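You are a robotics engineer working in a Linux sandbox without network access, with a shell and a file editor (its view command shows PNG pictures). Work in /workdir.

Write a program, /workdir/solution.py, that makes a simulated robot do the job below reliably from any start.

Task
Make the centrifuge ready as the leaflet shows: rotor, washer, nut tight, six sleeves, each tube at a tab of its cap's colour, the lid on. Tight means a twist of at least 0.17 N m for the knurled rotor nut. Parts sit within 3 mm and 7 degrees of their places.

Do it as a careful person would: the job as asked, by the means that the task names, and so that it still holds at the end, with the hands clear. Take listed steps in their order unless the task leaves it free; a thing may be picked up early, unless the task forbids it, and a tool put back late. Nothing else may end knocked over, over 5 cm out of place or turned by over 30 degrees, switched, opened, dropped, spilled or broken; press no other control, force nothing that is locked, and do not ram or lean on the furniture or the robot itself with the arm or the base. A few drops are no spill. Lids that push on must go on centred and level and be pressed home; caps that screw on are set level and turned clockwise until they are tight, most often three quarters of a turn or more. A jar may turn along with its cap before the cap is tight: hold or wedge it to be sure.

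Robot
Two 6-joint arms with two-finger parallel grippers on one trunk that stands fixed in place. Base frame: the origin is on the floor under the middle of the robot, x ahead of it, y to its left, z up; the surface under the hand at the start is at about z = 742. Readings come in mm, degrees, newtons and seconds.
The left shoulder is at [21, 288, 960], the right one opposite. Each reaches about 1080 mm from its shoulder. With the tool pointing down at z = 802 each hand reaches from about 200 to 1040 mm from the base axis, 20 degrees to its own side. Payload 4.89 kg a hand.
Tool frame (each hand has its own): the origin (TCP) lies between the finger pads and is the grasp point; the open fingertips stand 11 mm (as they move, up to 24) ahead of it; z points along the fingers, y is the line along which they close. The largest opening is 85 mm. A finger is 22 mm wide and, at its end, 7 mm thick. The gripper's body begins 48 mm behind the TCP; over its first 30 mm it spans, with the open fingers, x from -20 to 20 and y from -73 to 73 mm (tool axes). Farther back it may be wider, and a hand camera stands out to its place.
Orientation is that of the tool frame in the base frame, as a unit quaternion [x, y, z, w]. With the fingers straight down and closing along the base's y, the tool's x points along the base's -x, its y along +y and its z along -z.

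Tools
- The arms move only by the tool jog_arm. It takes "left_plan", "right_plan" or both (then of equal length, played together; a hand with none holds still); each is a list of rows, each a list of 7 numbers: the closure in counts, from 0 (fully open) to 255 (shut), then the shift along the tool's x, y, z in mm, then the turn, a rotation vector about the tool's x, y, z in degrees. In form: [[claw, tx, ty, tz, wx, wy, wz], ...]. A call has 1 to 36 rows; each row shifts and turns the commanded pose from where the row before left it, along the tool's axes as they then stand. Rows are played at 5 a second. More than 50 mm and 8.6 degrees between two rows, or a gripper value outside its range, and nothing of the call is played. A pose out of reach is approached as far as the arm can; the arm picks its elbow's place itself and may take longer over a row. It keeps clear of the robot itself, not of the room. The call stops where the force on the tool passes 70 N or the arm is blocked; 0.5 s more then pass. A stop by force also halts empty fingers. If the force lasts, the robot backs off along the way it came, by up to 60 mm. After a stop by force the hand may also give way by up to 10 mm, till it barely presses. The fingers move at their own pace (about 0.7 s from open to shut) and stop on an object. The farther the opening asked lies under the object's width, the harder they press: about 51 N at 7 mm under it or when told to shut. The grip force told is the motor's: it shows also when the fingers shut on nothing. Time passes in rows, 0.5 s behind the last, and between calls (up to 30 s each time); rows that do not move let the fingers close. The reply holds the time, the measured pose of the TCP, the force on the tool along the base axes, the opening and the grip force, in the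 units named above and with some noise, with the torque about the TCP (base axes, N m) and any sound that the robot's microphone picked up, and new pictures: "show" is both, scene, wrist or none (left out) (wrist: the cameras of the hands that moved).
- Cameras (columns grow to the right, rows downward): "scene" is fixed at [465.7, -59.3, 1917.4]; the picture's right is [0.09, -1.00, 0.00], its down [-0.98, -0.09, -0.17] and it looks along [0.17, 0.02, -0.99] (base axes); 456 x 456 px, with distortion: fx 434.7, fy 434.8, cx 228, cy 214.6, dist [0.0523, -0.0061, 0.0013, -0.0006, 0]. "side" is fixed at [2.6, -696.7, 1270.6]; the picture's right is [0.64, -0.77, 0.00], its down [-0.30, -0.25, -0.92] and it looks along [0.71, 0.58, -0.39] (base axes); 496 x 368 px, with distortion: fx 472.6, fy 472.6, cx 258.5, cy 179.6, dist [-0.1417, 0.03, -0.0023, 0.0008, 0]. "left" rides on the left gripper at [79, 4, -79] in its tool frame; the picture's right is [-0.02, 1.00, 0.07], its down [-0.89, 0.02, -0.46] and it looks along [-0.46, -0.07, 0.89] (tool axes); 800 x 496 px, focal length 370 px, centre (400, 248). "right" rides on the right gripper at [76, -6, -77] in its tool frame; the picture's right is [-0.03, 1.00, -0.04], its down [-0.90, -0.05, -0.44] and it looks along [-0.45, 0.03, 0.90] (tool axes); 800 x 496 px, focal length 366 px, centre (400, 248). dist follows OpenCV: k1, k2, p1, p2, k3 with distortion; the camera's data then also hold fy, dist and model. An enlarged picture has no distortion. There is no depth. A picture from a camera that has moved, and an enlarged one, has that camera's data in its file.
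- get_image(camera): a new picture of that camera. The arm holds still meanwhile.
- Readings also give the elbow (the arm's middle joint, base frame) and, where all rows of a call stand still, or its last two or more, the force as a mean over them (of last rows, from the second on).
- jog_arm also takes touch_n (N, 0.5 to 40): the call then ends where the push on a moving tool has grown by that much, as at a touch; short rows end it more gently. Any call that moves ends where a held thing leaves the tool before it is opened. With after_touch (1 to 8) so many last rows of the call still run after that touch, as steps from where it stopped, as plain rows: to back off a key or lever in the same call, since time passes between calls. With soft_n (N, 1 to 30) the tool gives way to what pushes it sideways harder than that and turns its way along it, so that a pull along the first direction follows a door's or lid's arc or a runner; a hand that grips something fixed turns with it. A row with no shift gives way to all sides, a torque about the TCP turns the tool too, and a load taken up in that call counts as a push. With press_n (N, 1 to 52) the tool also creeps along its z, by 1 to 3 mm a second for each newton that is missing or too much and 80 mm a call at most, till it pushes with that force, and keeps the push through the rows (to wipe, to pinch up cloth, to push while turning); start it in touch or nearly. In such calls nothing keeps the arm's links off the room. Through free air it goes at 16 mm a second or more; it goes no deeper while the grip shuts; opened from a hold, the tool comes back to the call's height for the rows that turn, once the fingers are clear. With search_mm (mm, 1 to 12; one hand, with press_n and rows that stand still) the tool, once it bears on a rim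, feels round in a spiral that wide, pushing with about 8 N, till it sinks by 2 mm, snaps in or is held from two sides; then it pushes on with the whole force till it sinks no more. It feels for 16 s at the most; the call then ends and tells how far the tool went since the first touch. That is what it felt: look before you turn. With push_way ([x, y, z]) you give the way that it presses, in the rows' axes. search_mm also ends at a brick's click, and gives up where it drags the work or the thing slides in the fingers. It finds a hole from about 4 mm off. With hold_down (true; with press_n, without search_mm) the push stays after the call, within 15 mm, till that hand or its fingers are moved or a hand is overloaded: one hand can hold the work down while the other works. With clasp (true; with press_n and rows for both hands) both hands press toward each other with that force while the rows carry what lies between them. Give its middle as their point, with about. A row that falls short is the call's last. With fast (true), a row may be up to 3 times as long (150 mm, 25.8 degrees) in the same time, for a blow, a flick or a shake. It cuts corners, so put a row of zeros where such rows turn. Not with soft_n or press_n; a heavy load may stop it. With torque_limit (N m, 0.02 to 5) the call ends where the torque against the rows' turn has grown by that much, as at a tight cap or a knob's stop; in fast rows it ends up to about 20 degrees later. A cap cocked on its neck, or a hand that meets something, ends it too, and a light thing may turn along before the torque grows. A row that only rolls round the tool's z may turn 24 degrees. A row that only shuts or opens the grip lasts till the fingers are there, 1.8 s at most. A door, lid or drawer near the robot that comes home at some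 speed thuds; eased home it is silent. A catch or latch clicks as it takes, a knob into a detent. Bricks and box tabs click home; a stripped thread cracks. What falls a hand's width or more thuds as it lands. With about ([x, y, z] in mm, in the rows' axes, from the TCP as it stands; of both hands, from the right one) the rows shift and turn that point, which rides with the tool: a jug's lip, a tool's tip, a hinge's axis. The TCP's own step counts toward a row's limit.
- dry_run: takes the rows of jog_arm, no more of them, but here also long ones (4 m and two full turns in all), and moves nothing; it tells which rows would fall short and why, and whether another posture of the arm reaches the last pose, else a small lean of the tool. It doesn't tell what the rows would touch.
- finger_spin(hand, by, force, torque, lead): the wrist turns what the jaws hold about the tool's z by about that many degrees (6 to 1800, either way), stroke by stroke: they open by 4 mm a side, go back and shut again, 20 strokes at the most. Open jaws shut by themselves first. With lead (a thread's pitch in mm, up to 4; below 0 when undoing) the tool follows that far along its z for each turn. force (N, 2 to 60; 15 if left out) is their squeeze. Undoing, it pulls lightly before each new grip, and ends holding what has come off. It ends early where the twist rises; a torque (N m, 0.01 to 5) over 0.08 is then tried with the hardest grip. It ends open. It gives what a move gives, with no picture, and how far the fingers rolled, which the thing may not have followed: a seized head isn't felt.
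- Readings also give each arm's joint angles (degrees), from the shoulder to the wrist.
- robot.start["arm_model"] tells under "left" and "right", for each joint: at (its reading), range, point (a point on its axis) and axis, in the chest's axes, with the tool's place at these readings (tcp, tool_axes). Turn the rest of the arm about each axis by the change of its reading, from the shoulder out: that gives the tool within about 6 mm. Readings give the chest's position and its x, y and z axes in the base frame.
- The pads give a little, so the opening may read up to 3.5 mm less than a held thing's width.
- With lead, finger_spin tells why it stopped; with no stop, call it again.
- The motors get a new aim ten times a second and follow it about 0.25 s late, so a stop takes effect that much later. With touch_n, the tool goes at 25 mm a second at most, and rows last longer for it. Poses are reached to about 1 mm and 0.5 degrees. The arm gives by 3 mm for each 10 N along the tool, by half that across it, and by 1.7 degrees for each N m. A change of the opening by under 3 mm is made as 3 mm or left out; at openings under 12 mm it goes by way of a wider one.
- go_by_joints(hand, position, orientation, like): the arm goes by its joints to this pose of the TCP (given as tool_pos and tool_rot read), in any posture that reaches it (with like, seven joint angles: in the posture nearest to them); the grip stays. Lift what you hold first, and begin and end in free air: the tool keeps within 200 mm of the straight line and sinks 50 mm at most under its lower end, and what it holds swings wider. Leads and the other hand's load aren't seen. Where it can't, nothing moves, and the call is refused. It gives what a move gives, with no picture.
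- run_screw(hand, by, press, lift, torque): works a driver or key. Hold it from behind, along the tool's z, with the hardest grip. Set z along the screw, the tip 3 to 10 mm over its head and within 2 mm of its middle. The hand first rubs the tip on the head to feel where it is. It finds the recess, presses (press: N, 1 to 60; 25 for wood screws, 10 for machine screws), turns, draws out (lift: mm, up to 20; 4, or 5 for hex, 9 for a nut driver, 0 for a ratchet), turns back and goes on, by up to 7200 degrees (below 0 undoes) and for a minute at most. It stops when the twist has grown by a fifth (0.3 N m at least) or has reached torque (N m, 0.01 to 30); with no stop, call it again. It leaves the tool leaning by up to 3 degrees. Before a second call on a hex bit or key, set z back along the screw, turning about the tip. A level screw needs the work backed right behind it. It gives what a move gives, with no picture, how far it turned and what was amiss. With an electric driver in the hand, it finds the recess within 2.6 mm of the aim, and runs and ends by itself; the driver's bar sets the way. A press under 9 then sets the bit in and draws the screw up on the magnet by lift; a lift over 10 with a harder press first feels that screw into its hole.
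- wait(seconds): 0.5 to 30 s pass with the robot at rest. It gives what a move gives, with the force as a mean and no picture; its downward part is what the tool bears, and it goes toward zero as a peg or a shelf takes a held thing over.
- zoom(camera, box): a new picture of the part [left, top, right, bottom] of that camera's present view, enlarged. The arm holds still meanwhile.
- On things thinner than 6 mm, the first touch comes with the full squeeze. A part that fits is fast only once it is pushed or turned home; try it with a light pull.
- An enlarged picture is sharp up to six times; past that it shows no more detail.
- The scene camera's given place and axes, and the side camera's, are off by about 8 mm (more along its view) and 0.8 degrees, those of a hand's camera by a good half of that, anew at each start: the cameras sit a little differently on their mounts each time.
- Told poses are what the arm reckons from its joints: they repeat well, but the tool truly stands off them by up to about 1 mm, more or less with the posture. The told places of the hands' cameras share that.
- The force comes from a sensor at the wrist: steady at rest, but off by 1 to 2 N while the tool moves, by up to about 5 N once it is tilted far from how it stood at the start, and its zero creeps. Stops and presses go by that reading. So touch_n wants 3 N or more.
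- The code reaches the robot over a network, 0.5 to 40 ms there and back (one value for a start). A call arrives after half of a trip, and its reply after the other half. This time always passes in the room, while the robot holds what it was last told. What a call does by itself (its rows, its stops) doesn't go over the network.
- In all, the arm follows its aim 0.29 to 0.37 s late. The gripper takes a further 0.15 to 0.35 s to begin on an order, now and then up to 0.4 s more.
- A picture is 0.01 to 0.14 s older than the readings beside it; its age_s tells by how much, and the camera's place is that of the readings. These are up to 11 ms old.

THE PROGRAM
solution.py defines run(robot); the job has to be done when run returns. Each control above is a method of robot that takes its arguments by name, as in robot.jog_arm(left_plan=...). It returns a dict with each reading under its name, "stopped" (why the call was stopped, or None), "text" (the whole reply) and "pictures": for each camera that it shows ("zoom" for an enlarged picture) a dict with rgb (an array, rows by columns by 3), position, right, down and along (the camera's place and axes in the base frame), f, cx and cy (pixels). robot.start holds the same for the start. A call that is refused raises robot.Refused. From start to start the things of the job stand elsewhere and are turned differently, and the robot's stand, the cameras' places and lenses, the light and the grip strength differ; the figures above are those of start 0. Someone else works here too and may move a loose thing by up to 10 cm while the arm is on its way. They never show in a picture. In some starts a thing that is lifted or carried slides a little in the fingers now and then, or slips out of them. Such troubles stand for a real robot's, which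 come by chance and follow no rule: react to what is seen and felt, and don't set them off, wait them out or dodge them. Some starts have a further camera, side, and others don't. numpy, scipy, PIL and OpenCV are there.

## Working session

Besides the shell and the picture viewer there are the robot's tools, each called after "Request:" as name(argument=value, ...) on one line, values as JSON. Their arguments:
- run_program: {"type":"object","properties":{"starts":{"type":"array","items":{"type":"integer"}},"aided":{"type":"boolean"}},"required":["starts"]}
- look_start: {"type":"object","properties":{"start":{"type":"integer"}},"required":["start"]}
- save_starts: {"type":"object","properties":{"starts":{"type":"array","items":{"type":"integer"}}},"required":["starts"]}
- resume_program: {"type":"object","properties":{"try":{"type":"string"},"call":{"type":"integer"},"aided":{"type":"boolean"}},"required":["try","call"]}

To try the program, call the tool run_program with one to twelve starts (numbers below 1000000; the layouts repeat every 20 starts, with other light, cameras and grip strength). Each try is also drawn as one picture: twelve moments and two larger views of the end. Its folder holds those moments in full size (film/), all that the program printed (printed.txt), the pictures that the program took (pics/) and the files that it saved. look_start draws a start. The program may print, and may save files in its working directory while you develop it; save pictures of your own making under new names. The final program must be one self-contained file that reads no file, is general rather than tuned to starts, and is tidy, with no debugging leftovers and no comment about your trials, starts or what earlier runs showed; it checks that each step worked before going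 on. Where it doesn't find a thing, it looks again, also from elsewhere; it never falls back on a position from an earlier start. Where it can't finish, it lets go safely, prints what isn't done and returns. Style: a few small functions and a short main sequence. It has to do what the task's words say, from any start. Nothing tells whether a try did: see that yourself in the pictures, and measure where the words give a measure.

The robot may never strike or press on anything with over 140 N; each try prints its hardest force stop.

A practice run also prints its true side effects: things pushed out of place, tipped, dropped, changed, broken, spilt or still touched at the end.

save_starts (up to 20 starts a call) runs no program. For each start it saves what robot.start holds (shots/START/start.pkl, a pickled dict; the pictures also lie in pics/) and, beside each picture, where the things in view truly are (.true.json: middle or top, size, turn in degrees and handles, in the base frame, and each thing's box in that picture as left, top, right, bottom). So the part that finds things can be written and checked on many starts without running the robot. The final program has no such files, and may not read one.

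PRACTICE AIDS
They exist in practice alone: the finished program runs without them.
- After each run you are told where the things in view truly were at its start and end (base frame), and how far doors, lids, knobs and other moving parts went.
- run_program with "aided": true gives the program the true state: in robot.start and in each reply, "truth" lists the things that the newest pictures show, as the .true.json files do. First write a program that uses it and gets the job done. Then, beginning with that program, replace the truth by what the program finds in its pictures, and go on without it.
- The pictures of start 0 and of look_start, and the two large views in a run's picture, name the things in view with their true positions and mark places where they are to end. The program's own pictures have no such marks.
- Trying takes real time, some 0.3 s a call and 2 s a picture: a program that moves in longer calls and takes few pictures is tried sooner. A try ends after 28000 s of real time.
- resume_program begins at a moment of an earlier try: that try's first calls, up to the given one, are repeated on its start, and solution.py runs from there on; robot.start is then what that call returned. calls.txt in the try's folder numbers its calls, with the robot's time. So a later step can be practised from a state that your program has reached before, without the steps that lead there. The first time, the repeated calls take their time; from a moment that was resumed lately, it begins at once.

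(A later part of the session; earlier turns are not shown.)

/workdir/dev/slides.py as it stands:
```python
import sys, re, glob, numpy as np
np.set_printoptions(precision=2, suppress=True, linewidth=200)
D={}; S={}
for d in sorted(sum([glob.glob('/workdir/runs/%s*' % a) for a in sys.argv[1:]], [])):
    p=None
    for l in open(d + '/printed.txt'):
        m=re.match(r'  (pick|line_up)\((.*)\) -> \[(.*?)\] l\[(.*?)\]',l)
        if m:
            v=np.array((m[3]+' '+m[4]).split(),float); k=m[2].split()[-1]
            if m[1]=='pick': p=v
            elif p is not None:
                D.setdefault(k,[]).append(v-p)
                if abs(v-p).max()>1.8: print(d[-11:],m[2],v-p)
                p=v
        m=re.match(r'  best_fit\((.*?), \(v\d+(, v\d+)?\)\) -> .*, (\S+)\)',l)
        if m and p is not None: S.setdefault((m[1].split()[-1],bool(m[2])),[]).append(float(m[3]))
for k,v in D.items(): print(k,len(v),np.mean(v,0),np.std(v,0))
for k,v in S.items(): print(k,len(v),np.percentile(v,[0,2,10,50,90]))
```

Request:
run_program(starts=[20,35,41,42,43,44,45,46,47,48], aided=true)

```text
start 20: the program ran to its end; ended at 568 s after 359 calls; force stops 0; side effects: none; picture: runs/015_start20/film.png
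truly, at the start (base frame, mm): benchtop centrifuge middle [765.0, -45.0, 818.0], turned -78.0 degrees; six-armed rotor middle [783.0, -300.0, 761.0], turned -116.0 degrees; rotor washer middle [832.0, -430.0, 757.0], turned -93.0 degrees; tube sleeve middle [657.0, -244.0, 780.0], turned 109.0 degrees; red-capped sample tube middle [608.0, -287.0, 790.0], turned 178.0 degrees; tube sleeve middle [656.0, -287.0, 780.0], turned -67.0 degrees; yellow-capped sample tube middle [606.0, -373.0, 790.0], turned 133.0 degrees; tube sleeve middle [656.0, -330.0, 780.0], turned 2.0 degrees; purple-capped sample tube middle [608.0, -244.0, 790.0], turned 155.0 degrees; tube sleeve middle [655.0, -373.0, 780.0], turned -45.0 degrees; red-capped sample tube middle [605.0, -459.0, 790.0], turned 36.0 degrees; tube sleeve middle [655.0, -416.0, 780.0], turned 173.0 degrees; yellow-capped sample tube middle [607.0, -330.0, 790.0], turned 33.0 degrees; tube sleeve middle [654.0, -459.0, 780.0], turned 73.0 degrees; purple-capped sample tube middle [606.0, -416.0, 790.0], turned -85.0 degrees; domed centrifuge lid middle [708.0, 308.0, 784.0], turned -90.0 degrees
truly, at the end (base frame, mm): benchtop centrifuge middle [765.0, -45.0, 818.0], turned -78.0 degrees; six-armed rotor middle [772.0, -44.0, 861.0], turned -78.0 degrees; rotor washer middle [772.0, -44.0, 878.0], turned -83.0 degrees; tube sleeve middle [724.0, -29.0, 838.0], turned 91.0 degrees; red-capped sample tube middle [761.0, 6.0, 858.0], turned 162.0 degrees; tube sleeve middle [809.0, -11.0, 838.0], turned -41.0 degrees; yellow-capped sample tube middle [818.0, -60.0, 858.0], turned 160.0 degrees; tube sleeve middle [761.0, 5.0, 838.0], turned 15.0 degrees; purple-capped sample tube middle [809.0, -11.0, 858.0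], turned -159.0 degrees; tube sleeve middle [819.0, -60.0, 838.0], turned -22.0 degrees; red-capped sample tube middle [782.0, -94.0, 858.0], turned 62.0 degrees; tube sleeve middle [782.0, -93.0, 838.0], turned -86.0 degrees; yellow-capped sample tube middle [724.0, -29.0, 858.0], turned 60.0 degrees; tube sleeve middle [735.0, -78.0, 838.0], turned 130.0 degrees; purple-capped sample tube middle [735.0, -78.0, 858.0], turned -13.0 degrees; domed centrifuge lid middle [772.0, -43.0, 911.0], turned -108.0 degrees
........................................................................................................................................................................................................................................................................................................................................................................................................................................................................................................................................................................................................................................................................................................................................................................................................................................................................................................................................................................................................................................................................................................................................................................................................................................................................................................................................................................................................................................................................................................................................................................................................................................................................................................................................................................................................................................................................................................................................................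.....................................................................................................................................................................................................................................................................................................................................................................................................................................................................................................................................................................................................
END calls 359 sim 568 real 764 cpu 30

start 35: the program ran to its end; ended at 559 s after 356 calls; force stops 0; side effects: none; picture: runs/015_start35/film.png
truly, at the start (base frame, mm): benchtop centrifuge middle [539.0, 123.0, 811.0], turned 81.0 degrees; six-armed rotor middle [704.0, -109.0, 754.0], turned -123.0 degrees; rotor washer middle [765.0, -225.0, 749.0], turned 103.0 degrees; tube sleeve middle [535.0, -87.0, 773.0], turned 59.0 degrees; red-capped sample tube middle [459.0, -294.0, 783.0], turned 157.0 degrees; tube sleeve middle [530.0, -130.0, 773.0], turned 9.0 degrees; yellow-capped sample tube middle [481.0, -123.0, 783.0], turned 23.0 degrees; tube sleeve middle [524.0, -172.0, 773.0], turned -84.0 degrees; purple-capped sample tube middle [487.0, -81.0, 783.0], turned -142.0 degrees; tube sleeve middle [519.0, -215.0, 773.0], turned 130.0 degrees; red-capped sample tube middle [470.0, -209.0, 783.0], turned 18.0 degrees; tube sleeve middle [513.0, -258.0, 773.0], turned -128.0 degrees; yellow-capped sample tube middle [476.0, -166.0, 783.0], turned 45.0 degrees; tube sleeve middle [508.0, -300.0, 773.0], turned 11.0 degrees; purple-capped sample tube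 middle [465.0, -251.0, 783.0], turned 123.0 degrees; domed centrifuge lid middle [533.0, 476.0, 777.0], turned -60.0 degrees
truly, at the end (base frame, mm): benchtop centrifuge middle [539.0, 123.0, 811.0], turned 81.0 degrees; six-armed rotor middle [533.0, 124.0, 854.0], turned -99.0 degrees; rotor washer middle [533.0, 124.0, 871.0], turned 124.0 degrees; tube sleeve middle [494.0, 155.0, 831.0], turned 15.0 degrees; red-capped sample tube middle [541.0, 172.0, 851.0], turned 134.0 degrees; tube sleeve middle [540.0, 172.0, 831.0], turned 0.0 degrees; yellow-capped sample tube middle [571.0, 92.0, 851.0], turned 45.0 degrees; tube sleeve middle [524.0, 74.0, 831.0], turned -93.0 degrees; purple-capped sample tube middle [580.0, 142.0, 851.0], turned -135.0 degrees; tube sleeve middle [579.0, 142.0, 831.0], turned 150.0 degrees; red-capped sample tube middle [524.0, 74.0, 851.0], turned 39.0 degrees; tube sleeve middle [571.0, 92.0, 831.0], turned -168.0 degrees; yellow-capped sample tube middle [494.0, 155.0, 851.0], turned 36.0 degrees; tube sleeve middle [486.0, 106.0, 831.0], turned 3.0 degrees; purple-capped sample tube middle [486.0, 106.0, 851.0], turned 114.0 degrees; domed centrifuge lid middle [534.0, 124.0, 904.0], turned -114.0 degrees
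................................................................................................................................................................................................................................................................................................................................................................................................................................................................................................................................................................................................................................................................................................................................................................................................................................................................................................................................................................................................................................................................................................................................................................................................................................................................................................................................................................................................................................................................................................................................................................................................................................................................................................................................................................................................................................................................................................................................................................................................................................................................................................................................................................................................................................................................................................................................................................................................................................................................................................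.............................................................
END calls 356 sim 559 real 767 cpu 30

start 41: the program ran to its end; ended at 709 s after 438 calls; force stops 0; side effects: none; picture: runs/015_start41/film.png
truly, at the start (base frame, mm): benchtop centrifuge middle [677.0, 26.0, 824.0], turned 73.0 degrees; six-armed rotor middle [761.0, -233.0, 767.0], turned -74.0 degrees; rotor washer middle [812.0, -350.0, 762.0], turned 94.0 degrees; tube sleeve middle [576.0, -180.0, 786.0], turned -155.0 degrees; red-capped sample tube middle [540.0, -313.0, 796.0], turned 59.0 degrees; tube sleeve middle [580.0, -223.0, 786.0], turned -143.0 degrees; yellow-capped sample tube middle [532.0, -227.0, 796.0], turned 43.0 degrees; tube sleeve middle [585.0, -265.0, 786.0], turned 85.0 degrees; purple-capped sample tube middle [528.0, -185.0, 796.0], turned 107.0 degrees; tube sleeve middle [589.0, -308.0, 786.0], turned -97.0 degrees; red-capped sample tube middle [544.0, -356.0, 796.0], turned 29.0 degrees; tube sleeve middle [593.0, -351.0, 786.0], turned 43.0 degrees; yellow-capped sample tube middle [548.0, -399.0, 796.0], turned 121.0 degrees; tube sleeve middle [597.0, -394.0, 786.0], turned 136.0 degrees; purple-capped sample tube middle [536.0, -270.0, 796.0], turned -131.0 degrees; domed centrifuge lid middle [646.0, 380.0, 790.0], turned -9.0 degrees
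truly, at the end (base frame, mm): benchtop centrifuge middle [677.0, 26.0, 824.0], turned 73.0 degrees; six-armed rotor middle [671.0, 28.0, 867.0], turned -105.0 degrees; rotor washer middle [670.0, 28.0, 884.0], turned 121.0 degrees; tube sleeve middle [622.0, 15.0, 844.0], turned 175.0 degrees; red-capped sample tube middle [683.0, 76.0, 864.0], turned 133.0 degrees; tube sleeve middle [658.0, -21.0, 844.0], turned -69.0 degrees; yellow-capped sample tube middle [635.0, 63.0, 864.0], turned 118.0 degrees; tube sleeve middle [718.0, 41.0, 844.0], turned 101.0 degrees; purple-capped sample tube middle [622.0, 15.0, 864.0], turned 123.0 degrees; tube sleeve middle [683.0, 76.0, 844.0], turned -23.0 degrees; red-capped sample tube middle [658.0, -21.0, 864.0], turned 104.0 degrees; tube sleeve middle [707.0, -7.0, 844.0], turned 40.0 degrees; yellow-capped sample tube middle [707.0, -7.0, 864.0], turned 165.0 degrees; tube sleeve middle [635.0, 63.0, 844.0], turned -179.0 degrees; purple-capped sample tube middle [718.0, 41.0, 864.0], turned -102.0 degrees; domed centrifuge lid middle [671.0, 28.0, 917.0], turned -39.0 degrees
......................................................................................................................................................................................................................................................................................................................................................................................................................................................................................................................................................................................................................................................................................................................................................................................................................................................................................................................................................................................................................................................................................................................................................................................................................................................................................................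.......................................................................................................................................................................................................................................................................................................................................................................................................................................................................................................................................................................................................................................................................................................................................................................................................................................................................................................................................................................................................................................................................................................................................................................................................................................................
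END calls 438 sim 709 real 990 cpu 44

start 42: the program ran to its end; ended at 573 s after 351 calls; force stops 0; side effects: none; picture: runs/015_start42/film.png
truly, at the start (base frame, mm): benchtop centrifuge middle [750.0, 49.0, 823.0], turned -65.0 degrees; six-armed rotor middle [818.0, -220.0, 767.0], turned -92.0 degrees; rotor washer middle [870.0, -335.0, 762.0], turned 94.0 degrees; tube sleeve middle [671.0, -210.0, 785.0], turned -61.0 degrees; red-capped sample tube middle [632.0, -262.0, 795.0], turned -137.0 degrees; tube sleeve middle [680.0, -252.0, 785.0], turned 34.0 degrees; yellow-capped sample tube middle [667.0, -431.0, 795.0], turned -25.0 degrees; tube sleeve middle [689.0, -295.0, 785.0], turned -83.0 degrees; purple-capped sample tube middle [623.0, -220.0, 795.0], turned -69.0 degrees; tube sleeve middle [697.0, -337.0, 785.0], turned -63.0 degrees; red-capped sample tube middle [658.0, -389.0, 795.0], turned -29.0 degrees; tube sleeve middle [706.0, -379.0, 785.0], turned 79.0 degrees; yellow-capped sample tube middle [641.0, -305.0, 795.0], turned -146.0 degrees; tube sleeve middle [715.0, -421.0, 785.0], turned 98.0 degrees; purple-capped sample tube middle [649.0, -347.0, 795.0], turned -78.0 degrees; domed centrifuge lid middle [694.0, 408.0, 789.0], turned -105.0 degrees
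truly, at the end (base frame, mm): benchtop centrifuge middle [749.0, 49.0, 823.0], turned -65.0 degrees; six-armed rotor middle [755.0, 52.0, 866.0], turned -66.0 degrees; tube sleeve middle [734.0, 97.0, 843.0], turned -52.0 degrees; red-capped sample tube middle [735.0, 98.0, 863.0], turned -67.0 degrees; tube sleeve middle [776.0, 6.0, 843.0], turned -47.0 degrees; yellow-capped sample tube middle [804.0, 47.0, 863.0], turned 14.0 degrees; tube sleeve middle [784.0, 93.0, 843.0], turned -59.0 degrees; purple-capped sample tube middle [726.0, 11.0, 863.0], turned -45.0 degrees; tube sleeve middle [804.0, 47.0, 843.0], turned -7.0 degrees; red-capped sample tube middle [776.0, 6.0, 863.0], turned -5.0 degrees; tube sleeve middle [725.0, 12.0, 843.0], turned 149.0 degrees; yellow-capped sample tube middle [705.0, 56.0, 863.0], turned -76.0 degrees; tube sleeve middle [705.0, 57.0, 843.0], turned 167.0 degrees; purple-capped sample tube middle [784.0, 92.0, 863.0], turned -53.0 degrees; domed centrifuge lid middle [755.0, 52.0, 916.0], turned -140.0 degrees; knurled rotor nut middle [755.0, 52.0, 897.0], turned 90.0 degrees
.........................................................................................................................................................................................................................................................................................................................................................................................................................................................................................................................................................................................................................................................................................................................................................................................................................................................................................................................................................................................................................................................................................................................................................................................................................................................................................................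....................................................................................................................................................................................................................................................................................................................................................................................................................................................................................................................................................................................................................................................................................................................................................................................................................................................................................................................................................................................................................................................................................................................................................................................................................................................
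END calls 351 sim 573 real 763 cpu 31

start 43: the program ran to its end; ended at 573 s after 368 calls; force stops 0; side effects: none; picture: runs/015_start43/film.png
truly, at the start (base frame, mm): benchtop centrifuge middle [789.0, 131.0, 824.0], turned -81.0 degrees; six-armed rotor middle [842.0, -160.0, 767.0], turned 159.0 degrees; rotor washer middle [883.0, -273.0, 762.0], turned 89.0 degrees; tube sleeve middle [709.0, -91.0, 786.0], turned 11.0 degrees; red-capped sample tube middle [657.0, -131.0, 796.0], turned 150.0 degrees; tube sleeve middle [706.0, -134.0, 786.0], turned 4.0 degrees; yellow-capped sample tube middle [655.0, -174.0, 796.0], turned 111.0 degrees; tube sleeve middle [704.0, -177.0, 786.0], turned 11.0 degrees; purple-capped sample tube middle [649.0, -303.0, 796.0], turned 19.0 degrees; tube sleeve middle [702.0, -220.0, 786.0], turned -57.0 degrees; red-capped sample tube middle [660.0, -88.0, 796.0], turned -71.0 degrees; tube sleeve middle [700.0, -263.0, 786.0], turned 74.0 degrees; yellow-capped sample tube middle [651.0, -260.0, 796.0], turned 106.0 degrees; tube sleeve middle [698.0, -306.0, 786.0], turned -106.0 degrees; purple-capped sample tube middle [653.0, -217.0, 796.0], turned -109.0 degrees; domed centrifuge lid middle [691.0, 437.0, 790.0], turned -64.0 degrees
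truly, at the end (base frame, mm): benchtop centrifuge middle [789.0, 131.0, 824.0], turned -81.0 degrees; six-armed rotor middle [795.0, 132.0, 867.0], turned 98.0 degrees; rotor washer middle [795.0, 132.0, 884.0], turned 116.0 degrees; tube sleeve middle [835.0, 162.0, 844.0], turned 19.0 degrees; red-capped sample tube middle [787.0, 181.0, 864.0], turned 159.0 degrees; tube sleeve middle [842.0, 113.0, 844.0], turned 61.0 degrees; yellow-capped sample tube middle [841.0, 113.0, 864.0], turned 121.0 degrees; tube sleeve middle [756.0, 101.0, 844.0], turned -11.0 degrees; purple-capped sample tube middle [835.0, 162.0, 864.0], turned 42.0 degrees; tube sleeve middle [788.0, 181.0, 844.0], turned -123.0 degrees; red-capped sample tube middle [802.0, 82.0, 864.0], turned -45.0 degrees; tube sleeve middle [748.0, 151.0, 844.0], turned 59.0 degrees; yellow-capped sample tube middle [748.0, 151.0, 864.0], turned 130.0 degrees; tube sleeve middle [802.0, 82.0, 844.0], turned -69.0 degrees; purple-capped sample tube middle [756.0, 101.0, 864.0], turned -85.0 degrees; domed centrifuge lid middle [795.0, 132.0, 917.0], turned -86.0 degrees
...............................................................................................................................................................................................................................................................................................................................................................................................................................................................................................................................................................................................................................................................................................................................................................................................................................................................................................................................................................................................................................................................................................................................................................................................................................................................................................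..............................................................................................................................................................................................................................................................................................................................................................................................................................................................................................................................................................................................................................................................................................................................................................................................................................................................................................................................................................................................................................................................................................................................................................................................................................................................
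END calls 368 sim 573 real 812 cpu 35

start 44: the program ran to its end; ended at 591 s after 362 calls; force stops 0; side effects: none; picture: runs/015_start44/film.png
truly, at the start (base frame, mm): benchtop centrifuge middle [768.0, -59.0, 823.0], turned -86.0 degrees; six-armed rotor middle [837.0, -290.0, 766.0], turned 160.0 degrees; rotor washer middle [881.0, -403.0, 762.0], turned -85.0 degrees; tube sleeve middle [654.0, -234.0, 785.0], turned 143.0 degrees; red-capped sample tube middle [635.0, -412.0, 795.0], turned 25.0 degrees; tube sleeve middle [662.0, -276.0, 785.0], turned -135.0 degrees; yellow-capped sample tube middle [613.0, -284.0, 795.0], turned 1.0 degrees; tube sleeve middle [669.0, -319.0, 785.0], turned -28.0 degrees; purple-capped sample tube middle [606.0, -242.0, 795.0], turned -172.0 degrees; tube sleeve middle [676.0, -361.0, 785.0], turned 94.0 degrees; red-capped sample tube middle [642.0, -454.0, 795.0], turned 126.0 degrees; tube sleeve middle [683.0, -403.0, 785.0], turned -50.0 degrees; yellow-capped sample tube middle [627.0, -369.0, 795.0], turned 12.0 degrees; tube sleeve middle [690.0, -446.0, 785.0], turned -131.0 degrees; purple-capped sample tube middle [620.0, -327.0, 795.0], turned 112.0 degrees; domed centrifuge lid middle [752.0, 285.0, 789.0], turned 17.0 degrees
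truly, at the end (base frame, mm): benchtop centrifuge middle [768.0, -59.0, 823.0], turned -86.0 degrees; six-armed rotor middle [775.0, -58.0, 866.0], turned 94.0 degrees; rotor washer middle [775.0, -58.0, 883.0], turned -76.0 degrees; tube sleeve middle [771.0, -8.0, 843.0], turned 132.0 degrees; red-capped sample tube middle [777.0, -109.0, 863.0], turned 29.0 degrees; tube sleeve middle [729.0, -35.0, 843.0], turned -71.0 degrees; yellow-capped sample tube middle [729.0, -35.0, 863.0], turned 64.0 degrees; tube sleeve middle [733.0, -86.0, 843.0], turned -10.0 degrees; purple-capped sample tube middle [733.0, -86.0, 863.0], turned -152.0 degrees; tube sleeve middle [816.0, -30.0, 843.0], turned 113.0 degrees; red-capped sample tube middle [771.0, -9.0, 863.0], turned -171.0 degrees; tube sleeve middle [819.0, -81.0, 843.0], turned -17.0 degrees; yellow-capped sample tube middle [818.0, -81.0, 863.0], turned 16.0 degrees; tube sleeve middle [778.0, -108.0, 843.0], turned -38.0 degrees; purple-capped sample tube middle [816.0, -31.0, 863.0], turned 130.0 degrees; domed centrifuge lid middle [774.0, -58.0, 916.0], turned -9.0 degrees
............................................................................................................................................................................................................................................................................................................................................................................................................................................................................................................................................................................................................................................................................................................................................................................................................................................................................................................................................................................................................................................................................................................................................................................................................................................................................................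.................................................................................................................................................................................................................................................................................................................................................................................................................................................................................................................................................................................................................................................................................................................................................................................................................................................................................................................................................................................................................................................................................................................................................................................................................................................................
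END calls 362 sim 591 real 817 cpu 31

start 45: the program ran to its end; ended at 556 s after 358 calls; force stops 0; side effects: none; picture: runs/015_start45/film.png
truly, at the start (base frame, mm): benchtop centrifuge middle [657.0, 1.0, 818.0], turned -108.0 degrees; six-armed rotor middle [721.0, -311.0, 761.0], turned 118.0 degrees; rotor washer middle [750.0, -438.0, 757.0], turned -89.0 degrees; tube sleeve middle [584.0, -200.0, 776.0], turned -77.0 degrees; red-capped sample tube middle [504.0, -218.0, 790.0], turned 0.0 degrees; tube sleeve middle [546.0, -268.0, 780.0], turned 8.0 degrees; yellow-capped sample tube middle [483.0, -345.0, 790.0], turned 178.0 degrees; tube sleeve middle [538.0, -311.0, 780.0], turned -81.0 degrees; purple-capped sample tube middle [497.0, -260.0, 790.0], turned -19.0 degrees; tube sleeve middle [531.0, -353.0, 780.0], turned -141.0 degrees; red-capped sample tube middle [490.0, -302.0, 790.0], turned -26.0 degrees; tube sleeve middle [524.0, -395.0, 780.0], turned 63.0 degrees; yellow-capped sample tube middle [468.0, -430.0, 790.0], turned 168.0 degrees; tube sleeve middle [517.0, -438.0, 780.0], turned -173.0 degrees; purple-capped sample tube middle [476.0, -387.0, 790.0], turned 79.0 degrees; domed centrifuge lid middle [700.0, 307.0, 784.0], turned -108.0 degrees
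truly, at the end (base frame, mm): benchtop centrifuge middle [657.0, 1.0, 818.0], turned -108.0 degrees; six-armed rotor middle [663.0, -1.0, 862.0], turned 72.0 degrees; rotor washer middle [663.0, -1.0, 879.0], turned -50.0 degrees; tube sleeve middle [713.0, 10.0, 838.0], turned -80.0 degrees; red-capped sample tube middle [648.0, -49.0, 859.0], turned -19.0 degrees; tube sleeve middle [679.0, 47.0, 838.0], turned -9.0 degrees; yellow-capped sample tube middle [630.0, 35.0, 859.0], turned -155.0 degrees; tube sleeve middle [648.0, -49.0, 839.0], turned -98.0 degrees; purple-capped sample tube middle [713.0, 10.0, 859.0], turned 11.0 degrees; tube sleeve middle [697.0, -38.0, 838.0], turned -129.0 degrees; red-capped sample tube middle [679.0, 47.0, 859.0], turned 1.0 degrees; tube sleeve middle [630.0, 36.0, 839.0], turned 120.0 degrees; yellow-capped sample tube middle [698.0, -39.0, 859.0], turned -149.0 degrees; tube sleeve middle [615.0, -11.0, 839.0], turned -132.0 degrees; purple-capped sample tube middle [615.0, -11.0, 859.0], turned 122.0 degrees; domed centrifuge lid middle [663.0, -1.0, 911.0], turned -126.0 degrees
...................................................................................................................................................................................................................................................................................................................................................................................................................................................................................................................................................................................................................................................................................................................................................................................................................................................................................................................................................................................................................................................................................................................................................................................................................................................................................................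..........................................................................................................................................................................................................................................................................................................................................................................................................................................................................................................................................................................................................................................................................................................................................................................................................................................................................................................................................................................................................................................................................................................................................................................................................................................................
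END calls 358 sim 556 real 758 cpu 31

start 46: the program ran to its end; ended at 574 s after 358 calls; force stops 0; side effects: none; picture: runs/015_start46/film.png
truly, at the start (base frame, mm): benchtop centrifuge middle [739.0, 25.0, 815.0], turned -67.0 degrees; six-armed rotor middle [822.0, -263.0, 758.0], turned -130.0 degrees; rotor washer middle [856.0, -387.0, 754.0], turned 95.0 degrees; tube sleeve middle [676.0, -167.0, 777.0], turned 65.0 degrees; red-capped sample tube middle [623.0, -204.0, 787.0], turned -138.0 degrees; tube sleeve middle [671.0, -210.0, 777.0], turned 57.0 degrees; yellow-capped sample tube middle [627.0, -162.0, 787.0], turned 70.0 degrees; tube sleeve middle [667.0, -252.0, 777.0], turned 26.0 degrees; purple-capped sample tube middle [609.0, -333.0, 787.0], turned -135.0 degrees; tube sleeve middle [663.0, -295.0, 777.0], turned -3.0 degrees; red-capped sample tube middle [605.0, -376.0, 787.0], turned 155.0 degrees; tube sleeve middle [658.0, -338.0, 777.0], turned -18.0 degrees; yellow-capped sample tube middle [618.0, -247.0, 787.0], turned 52.0 degrees; tube sleeve middle [654.0, -381.0, 777.0], turned -108.0 degrees; purple-capped sample tube middle [614.0, -290.0, 787.0], turned 54.0 degrees; domed centrifuge lid middle [772.0, 377.0, 781.0], turned -14.0 degrees
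truly, at the end (base frame, mm): benchtop centrifuge middle [739.0, 25.0, 815.0], turned -67.0 degrees; six-armed rotor middle [745.0, 28.0, 858.0], turned -67.0 degrees; tube sleeve middle [726.0, 74.0, 835.0], turned 88.0 degrees; red-capped sample tube middle [764.0, -18.0, 855.0], turned -131.0 degrees; tube sleeve middle [696.0, 34.0, 835.0], turned 34.0 degrees; yellow-capped sample tube middle [794.0, 21.0, 855.0], turned 77.0 degrees; tube sleeve middle [765.0, -18.0, 835.0], turned 49.0 degrees; purple-capped sample tube middle [715.0, -12.0, 855.0], turned -113.0 degrees; tube sleeve middle [715.0, -12.0, 835.0], turned -11.0 degrees; red-capped sample tube middle [726.0, 73.0, 855.0], turned -168.0 degrees; tube sleeve middle [794.0, 21.0, 835.0], turned -41.0 degrees; yellow-capped sample tube middle [696.0, 34.0, 855.0], turned 31.0 degrees; tube sleeve middle [776.0, 68.0, 835.0], turned -71.0 degrees; purple-capped sample tube middle [776.0, 67.0, 855.0], turned 76.0 degrees; domed centrifuge lid middle [746.0, 29.0, 908.0], turned -36.0 degrees; knurled rotor nut middle [745.0, 28.0, 889.0], turned -102.0 degrees
..................................................................................................................................................................................................................................................................................................................................................................................................................................................................................................................................................................................................................................................................................................................................................................................................................................................................................................................................................................................................................................................................................................................................................................................................................................................................................................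...........................................................................................................................................................................................................................................................................................................................................................................................................................................................................................................................................................................................................................................................................................................................................................................................................................................................................................................................................................................................................................................................................................................................................................................................................................................................
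END calls 358 sim 574 real 761 cpu 30

start 47: the program ran to its end; ended at 605 s after 381 calls; force stops 0; side effects: none; picture: runs/015_start47/film.png
truly, at the start (base frame, mm): benchtop centrifuge middle [729.0, -11.0, 817.0], turned -175.0 degrees; six-armed rotor middle [754.0, -286.0, 761.0], turned 8.0 degrees; rotor washer middle [794.0, -397.0, 756.0], turned 88.0 degrees; tube sleeve middle [626.0, -181.0, 779.0], turned 57.0 degrees; red-capped sample tube middle [569.0, -394.0, 789.0], turned 2.0 degrees; tube sleeve middle [624.0, -224.0, 779.0], turned -30.0 degrees; yellow-capped sample tube middle [577.0, -179.0, 789.0], turned -103.0 degrees; tube sleeve middle [623.0, -267.0, 779.0], turned -170.0 degrees; purple-capped sample tube middle [574.0, -265.0, 789.0], turned -97.0 degrees; tube sleeve middle [621.0, -310.0, 779.0], turned 153.0 degrees; red-capped sample tube middle [575.0, -222.0, 789.0], turned -29.0 degrees; tube sleeve middle [619.0, -353.0, 779.0], turned -8.0 degrees; yellow-capped sample tube middle [570.0, -351.0, 789.0], turned -129.0 degrees; tube sleeve middle [618.0, -396.0, 779.0], turned -143.0 degrees; purple-capped sample tube middle [572.0, -308.0, 789.0], turned -172.0 degrees; domed centrifuge lid middle [722.0, 342.0, 783.0], turned 88.0 degrees
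truly, at the end (base frame, mm): benchtop centrifuge middle [730.0, -11.0, 817.0], turned -175.0 degrees; six-armed rotor middle [730.0, -17.0, 861.0], turned 5.0 degrees; rotor washer middle [730.0, -18.0, 878.0], turned 111.0 degrees; tube sleeve middle [759.0, -58.0, 838.0], turned 1.0 degrees; red-capped sample tube middle [679.0, -22.0, 858.0], turned 65.0 degrees; tube sleeve middle [780.0, -14.0, 838.0], turned -11.0 degrees; yellow-capped sample tube middle [750.0, 28.0, 858.0], turned -98.0 degrees; tube sleeve middle [680.0, -22.0, 837.0], turned -91.0 degrees; purple-capped sample tube middle [759.0, -59.0, 858.0], turned -79.0 degrees; tube sleeve middle [709.0, -63.0, 837.0], turned 128.0 degrees; red-capped sample tube middle [780.0, -13.0, 858.0], turned -42.0 degrees; tube sleeve middle [701.0, 23.0, 837.0], turned -17.0 degrees; yellow-capped sample tube middle [709.0, -64.0, 858.0], turned -112.0 degrees; tube sleeve middle [750.0, 28.0, 838.0], turned -51.0 degrees; purple-capped sample tube middle [700.0, 23.0, 858.0], turned -152.0 degrees; domed centrifuge lid middle [730.0, -17.0, 910.0], turned 63.0 degrees
................................................................................................................................................................................................................................................................................................................................................................................................................................................................................................................................................................................................................................................................................................................................................................................................................................................................................................................................................................................................................................................................................................................................................................................................................................................................................................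.............................................................................................................................................................................................................................................................................................................................................................................................................................................................................................................................................................................................................................................................................................................................................................................................................................................................................................................................................................................................................................................................................................................................................................................................................................................................
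END calls 381 sim 605 real 806 cpu 33

start 48: the program ran to its end; ended at 641 s after 397 calls; force stops 0; side effects: none; picture: runs/015_start48/film.png
truly, at the start (base frame, mm): benchtop centrifuge middle [559.0, -115.0, 812.0], turned -108.0 degrees; six-armed rotor middle [626.0, -380.0, 755.0], turned 63.0 degrees; rotor washer middle [670.0, -486.0, 751.0], turned -113.0 degrees; tube sleeve middle [477.0, -310.0, 774.0], turned 32.0 degrees; red-capped sample tube middle [428.0, -305.0, 784.0], turned 137.0 degrees; tube sleeve middle [473.0, -353.0, 774.0], turned -50.0 degrees; yellow-capped sample tube middle [424.0, -348.0, 784.0], turned 2.0 degrees; tube sleeve middle [469.0, -395.0, 774.0], turned -4.0 degrees; purple-capped sample tube middle [416.0, -434.0, 784.0], turned -27.0 degrees; tube sleeve middle [465.0, -438.0, 774.0], turned 101.0 degrees; red-capped sample tube middle [412.0, -477.0, 784.0], turned -113.0 degrees; tube sleeve middle [461.0, -481.0, 774.0], turned -146.0 degrees; yellow-capped sample tube middle [409.0, -519.0, 784.0], turned 109.0 degrees; tube sleeve middle [457.0, -524.0, 774.0], turned -64.0 degrees; purple-capped sample tube middle [420.0, -391.0, 784.0], turned -30.0 degrees; domed centrifuge lid middle [634.0, 211.0, 778.0], turned -82.0 degrees
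truly, at the end (base frame, mm): benchtop centrifuge middle [559.0, -114.0, 812.0], turned -108.0 degrees; six-armed rotor middle [565.0, -117.0, 855.0], turned 72.0 degrees; rotor washer middle [565.0, -116.0, 872.0], turned -91.0 degrees; tube sleeve middle [581.0, -70.0, 832.0], turned 14.0 degrees; red-capped sample tube middle [549.0, -164.0, 852.0], turned 148.0 degrees; tube sleeve middle [532.0, -80.0, 832.0], turned 5.0 degrees; yellow-capped sample tube middle [533.0, -80.0, 852.0], turned 41.0 degrees; tube sleeve middle [549.0, -164.0, 832.0], turned 83.0 degrees; purple-capped sample tube middle [516.0, -127.0, 852.0], turned -2.0 degrees; tube sleeve middle [614.0, -107.0, 832.0], turned 128.0 degrees; red-capped sample tube middle [581.0, -70.0, 852.0], turned -26.0 degrees; tube sleeve middle [599.0, -155.0, 832.0], turned -89.0 degrees; yellow-capped sample tube middle [599.0, -154.0, 852.0], turned 149.0 degrees; tube sleeve middle [516.0, -127.0, 832.0], turned 23.0 degrees; purple-capped sample tube middle [614.0, -108.0, 852.0], turned -3.0 degrees; domed centrifuge lid middle [566.0, -117.0, 905.0], turned -116.0 degrees
....................................................................................................................................................................................................................................................................................................................................................................................................................................................................................................................................................................................................................................................................................................................................................................................................................................................................................................................................................................................................................................................................................................................................................................................................................................................................................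.........................................................................................................................................................................................................................................................................................................................................................................................................................................................................................................................................................................................................................................................................................................................................................................................................................................................................................................................................................................................................................................................................................................................................................................................................................................................................
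END calls 397 sim 641 real 932 cpu 31
```

```bash
cd /workdir && mkdir -p keep/src_015 && cp src/*.py keep/src_015/ && python dev/ev.py 015; python dev/slides.py 015 | tail -30
```

```text
== 015_start20
== 015_start35
== 015_start41
  1:rotor lower(rotor) -> False
  1:rotor lower(rotor) -> False
  1:rotor lower(rotor) -> False
  1:rotor lower(rotor) -> False
  1:rotor lower(rotor) -> False
  1:rotor lower(rotor) -> False
  1:rotor lower(rotor) -> False
  1:rotor TROUBLE the rotor does not go in
  11:sleeve #283 478s r 6  [ 584.5 -265.8  880.2] l[0.1 0. ] y0.0  gap 0.0 j7 2.2 ['stopped in row 6 (right hand): the held thing left the tool; the commanded pose is now the measured one']
  11:sleeve TROUBLE stopped in row 6 (right hand): the held thing left the tool; the commanded pose is now the measured one
  17:yellow tube SLIDE [-0.71, -0.41, 53.1] -> TRUTH #391 yellow-capped sample tube [704.  -8. 969.] tilt 1 yaw 165.0 inhand [-0.22  0.26 55.5 ]
== 015_start42
== 015_start43
  6:sleeve SLIDE [5.49, 0.51, 47.59] -> TRUTH #166 tube sleeve [750. 149. 961.] tilt 1 yaw 60.0 inhand [ 5.76 -0.36 45.04]
  8:sleeve SLIDE [5.93, -0.01, 47.74] -> TRUTH #198 tube sleeve [803.  83. 962.] tilt 2 yaw -69.0 inhand [ 6.07 -0.25 42.97]
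== 015_start44
== 015_start45
== 015_start46
== 015_start47
  14:red tube #295 471s r 7  [ 573.5 -223.3  892.3] l[-1.9 -1.1] y0.1  gap 0.0 j7 6.3 ['stopped in row 6 (right hand): the held thing left the tool; the commanded pose is now the measured one']
  14:red tube TROUBLE stopped in row 6 (right hand): the held thing left the tool; the commanded pose is now the measured one
  14:red tube TRUTH #296 red-capped sample tube [ 577. -221.  790.] tilt 1 yaw -17.0
== 015_start48
  7:sleeve lower(sleeve) -> False
015_start20 red tube [ 0.8  0.5  2.5 -1.4  0.7]
015_start42 washer [ 0.  -2.2 -0.1  0.1  0. ]
015_start42 purple tube [-2.1 -0.7  2.5  1.2 -0.3]
015_start43 sleeve [-0.6 -0.8 -2.2  0.2  0.3]
015_start43 sleeve [ 0.6  0.4 -5.6  1.8 -0.1]
015_start45 yellow tube [ 0.7 -0.4  0.6  0.  -1.9]
015_start46 yellow tube [ 0.  -0.8  1.   1.9 -1. ]
015_start48 sleeve [-0.1  2.1 -1.2  0.4  1.2]
015_start48 yellow tube [-2.8  2.2  3.9 -4.2  0.5]
015_start48 purple tube [0.  1.9 0.7 0.2 1.4]
rotor 17 [-0.08 -0.04  0.14 -0.11 -0.02] [0.31 0.54 0.34 0.25 0.16]
washer 10 [-0.02 -0.19  0.08  0.64  0.05] [0.26 0.9  0.44 0.39 0.1 ]
nut 10 [-0.06  0.06 -0.16 -0.05 -0.12] [0.34 0.84 0.44 0.16 0.29]
sleeve 61 [ 0.01  0.14 -0.25  0.15  0.15] [0.37 0.7  0.86 0.3  0.45]
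tube 60 [-0.23  0.23  0.36  0.06  0.03] [0.57 0.7  0.74 0.98 0.59]
lid 10 [ 0.07 -0.18 -0.24 -0.03  0.02] [0.25 0.36 0.25 0.06 0.06]
('centrifuge', False) 201 [0.49 0.56 0.63 0.72 0.86]
('rotor', False) 94 [0.31 0.32 0.4  0.81 0.89]
('washer', True) 20 [0.64 0.68 0.79 0.83 0.91]
('washer', False) 20 [0.74 0.74 0.79 0.81 0.85]
('nut', True) 21 [0.41 0.45 0.52 0.65 0.79]
('nut', False) 30 [0.52 0.55 0.6  0.64 0.71]
('sleeve', True) 123 [0.29 0.57 0.68 0.76 0.82]
('sleeve', False) 121 [0.63 0.68 0.73 0.79 0.83]
('tube', True) 127 [0.47 0.52 0.57 0.7  0.77]
('tube', False) 120 [0.5  0.53 0.58 0.64 0.71]
('lid', True) 10 [0.72 0.72 0.74 0.78 0.84]
('lid', False) 30 [0.53 0.54 0.63 0.68 0.74]
('rotor', True) 1 [0.82 0.82 0.82 0.82 0.82]
```

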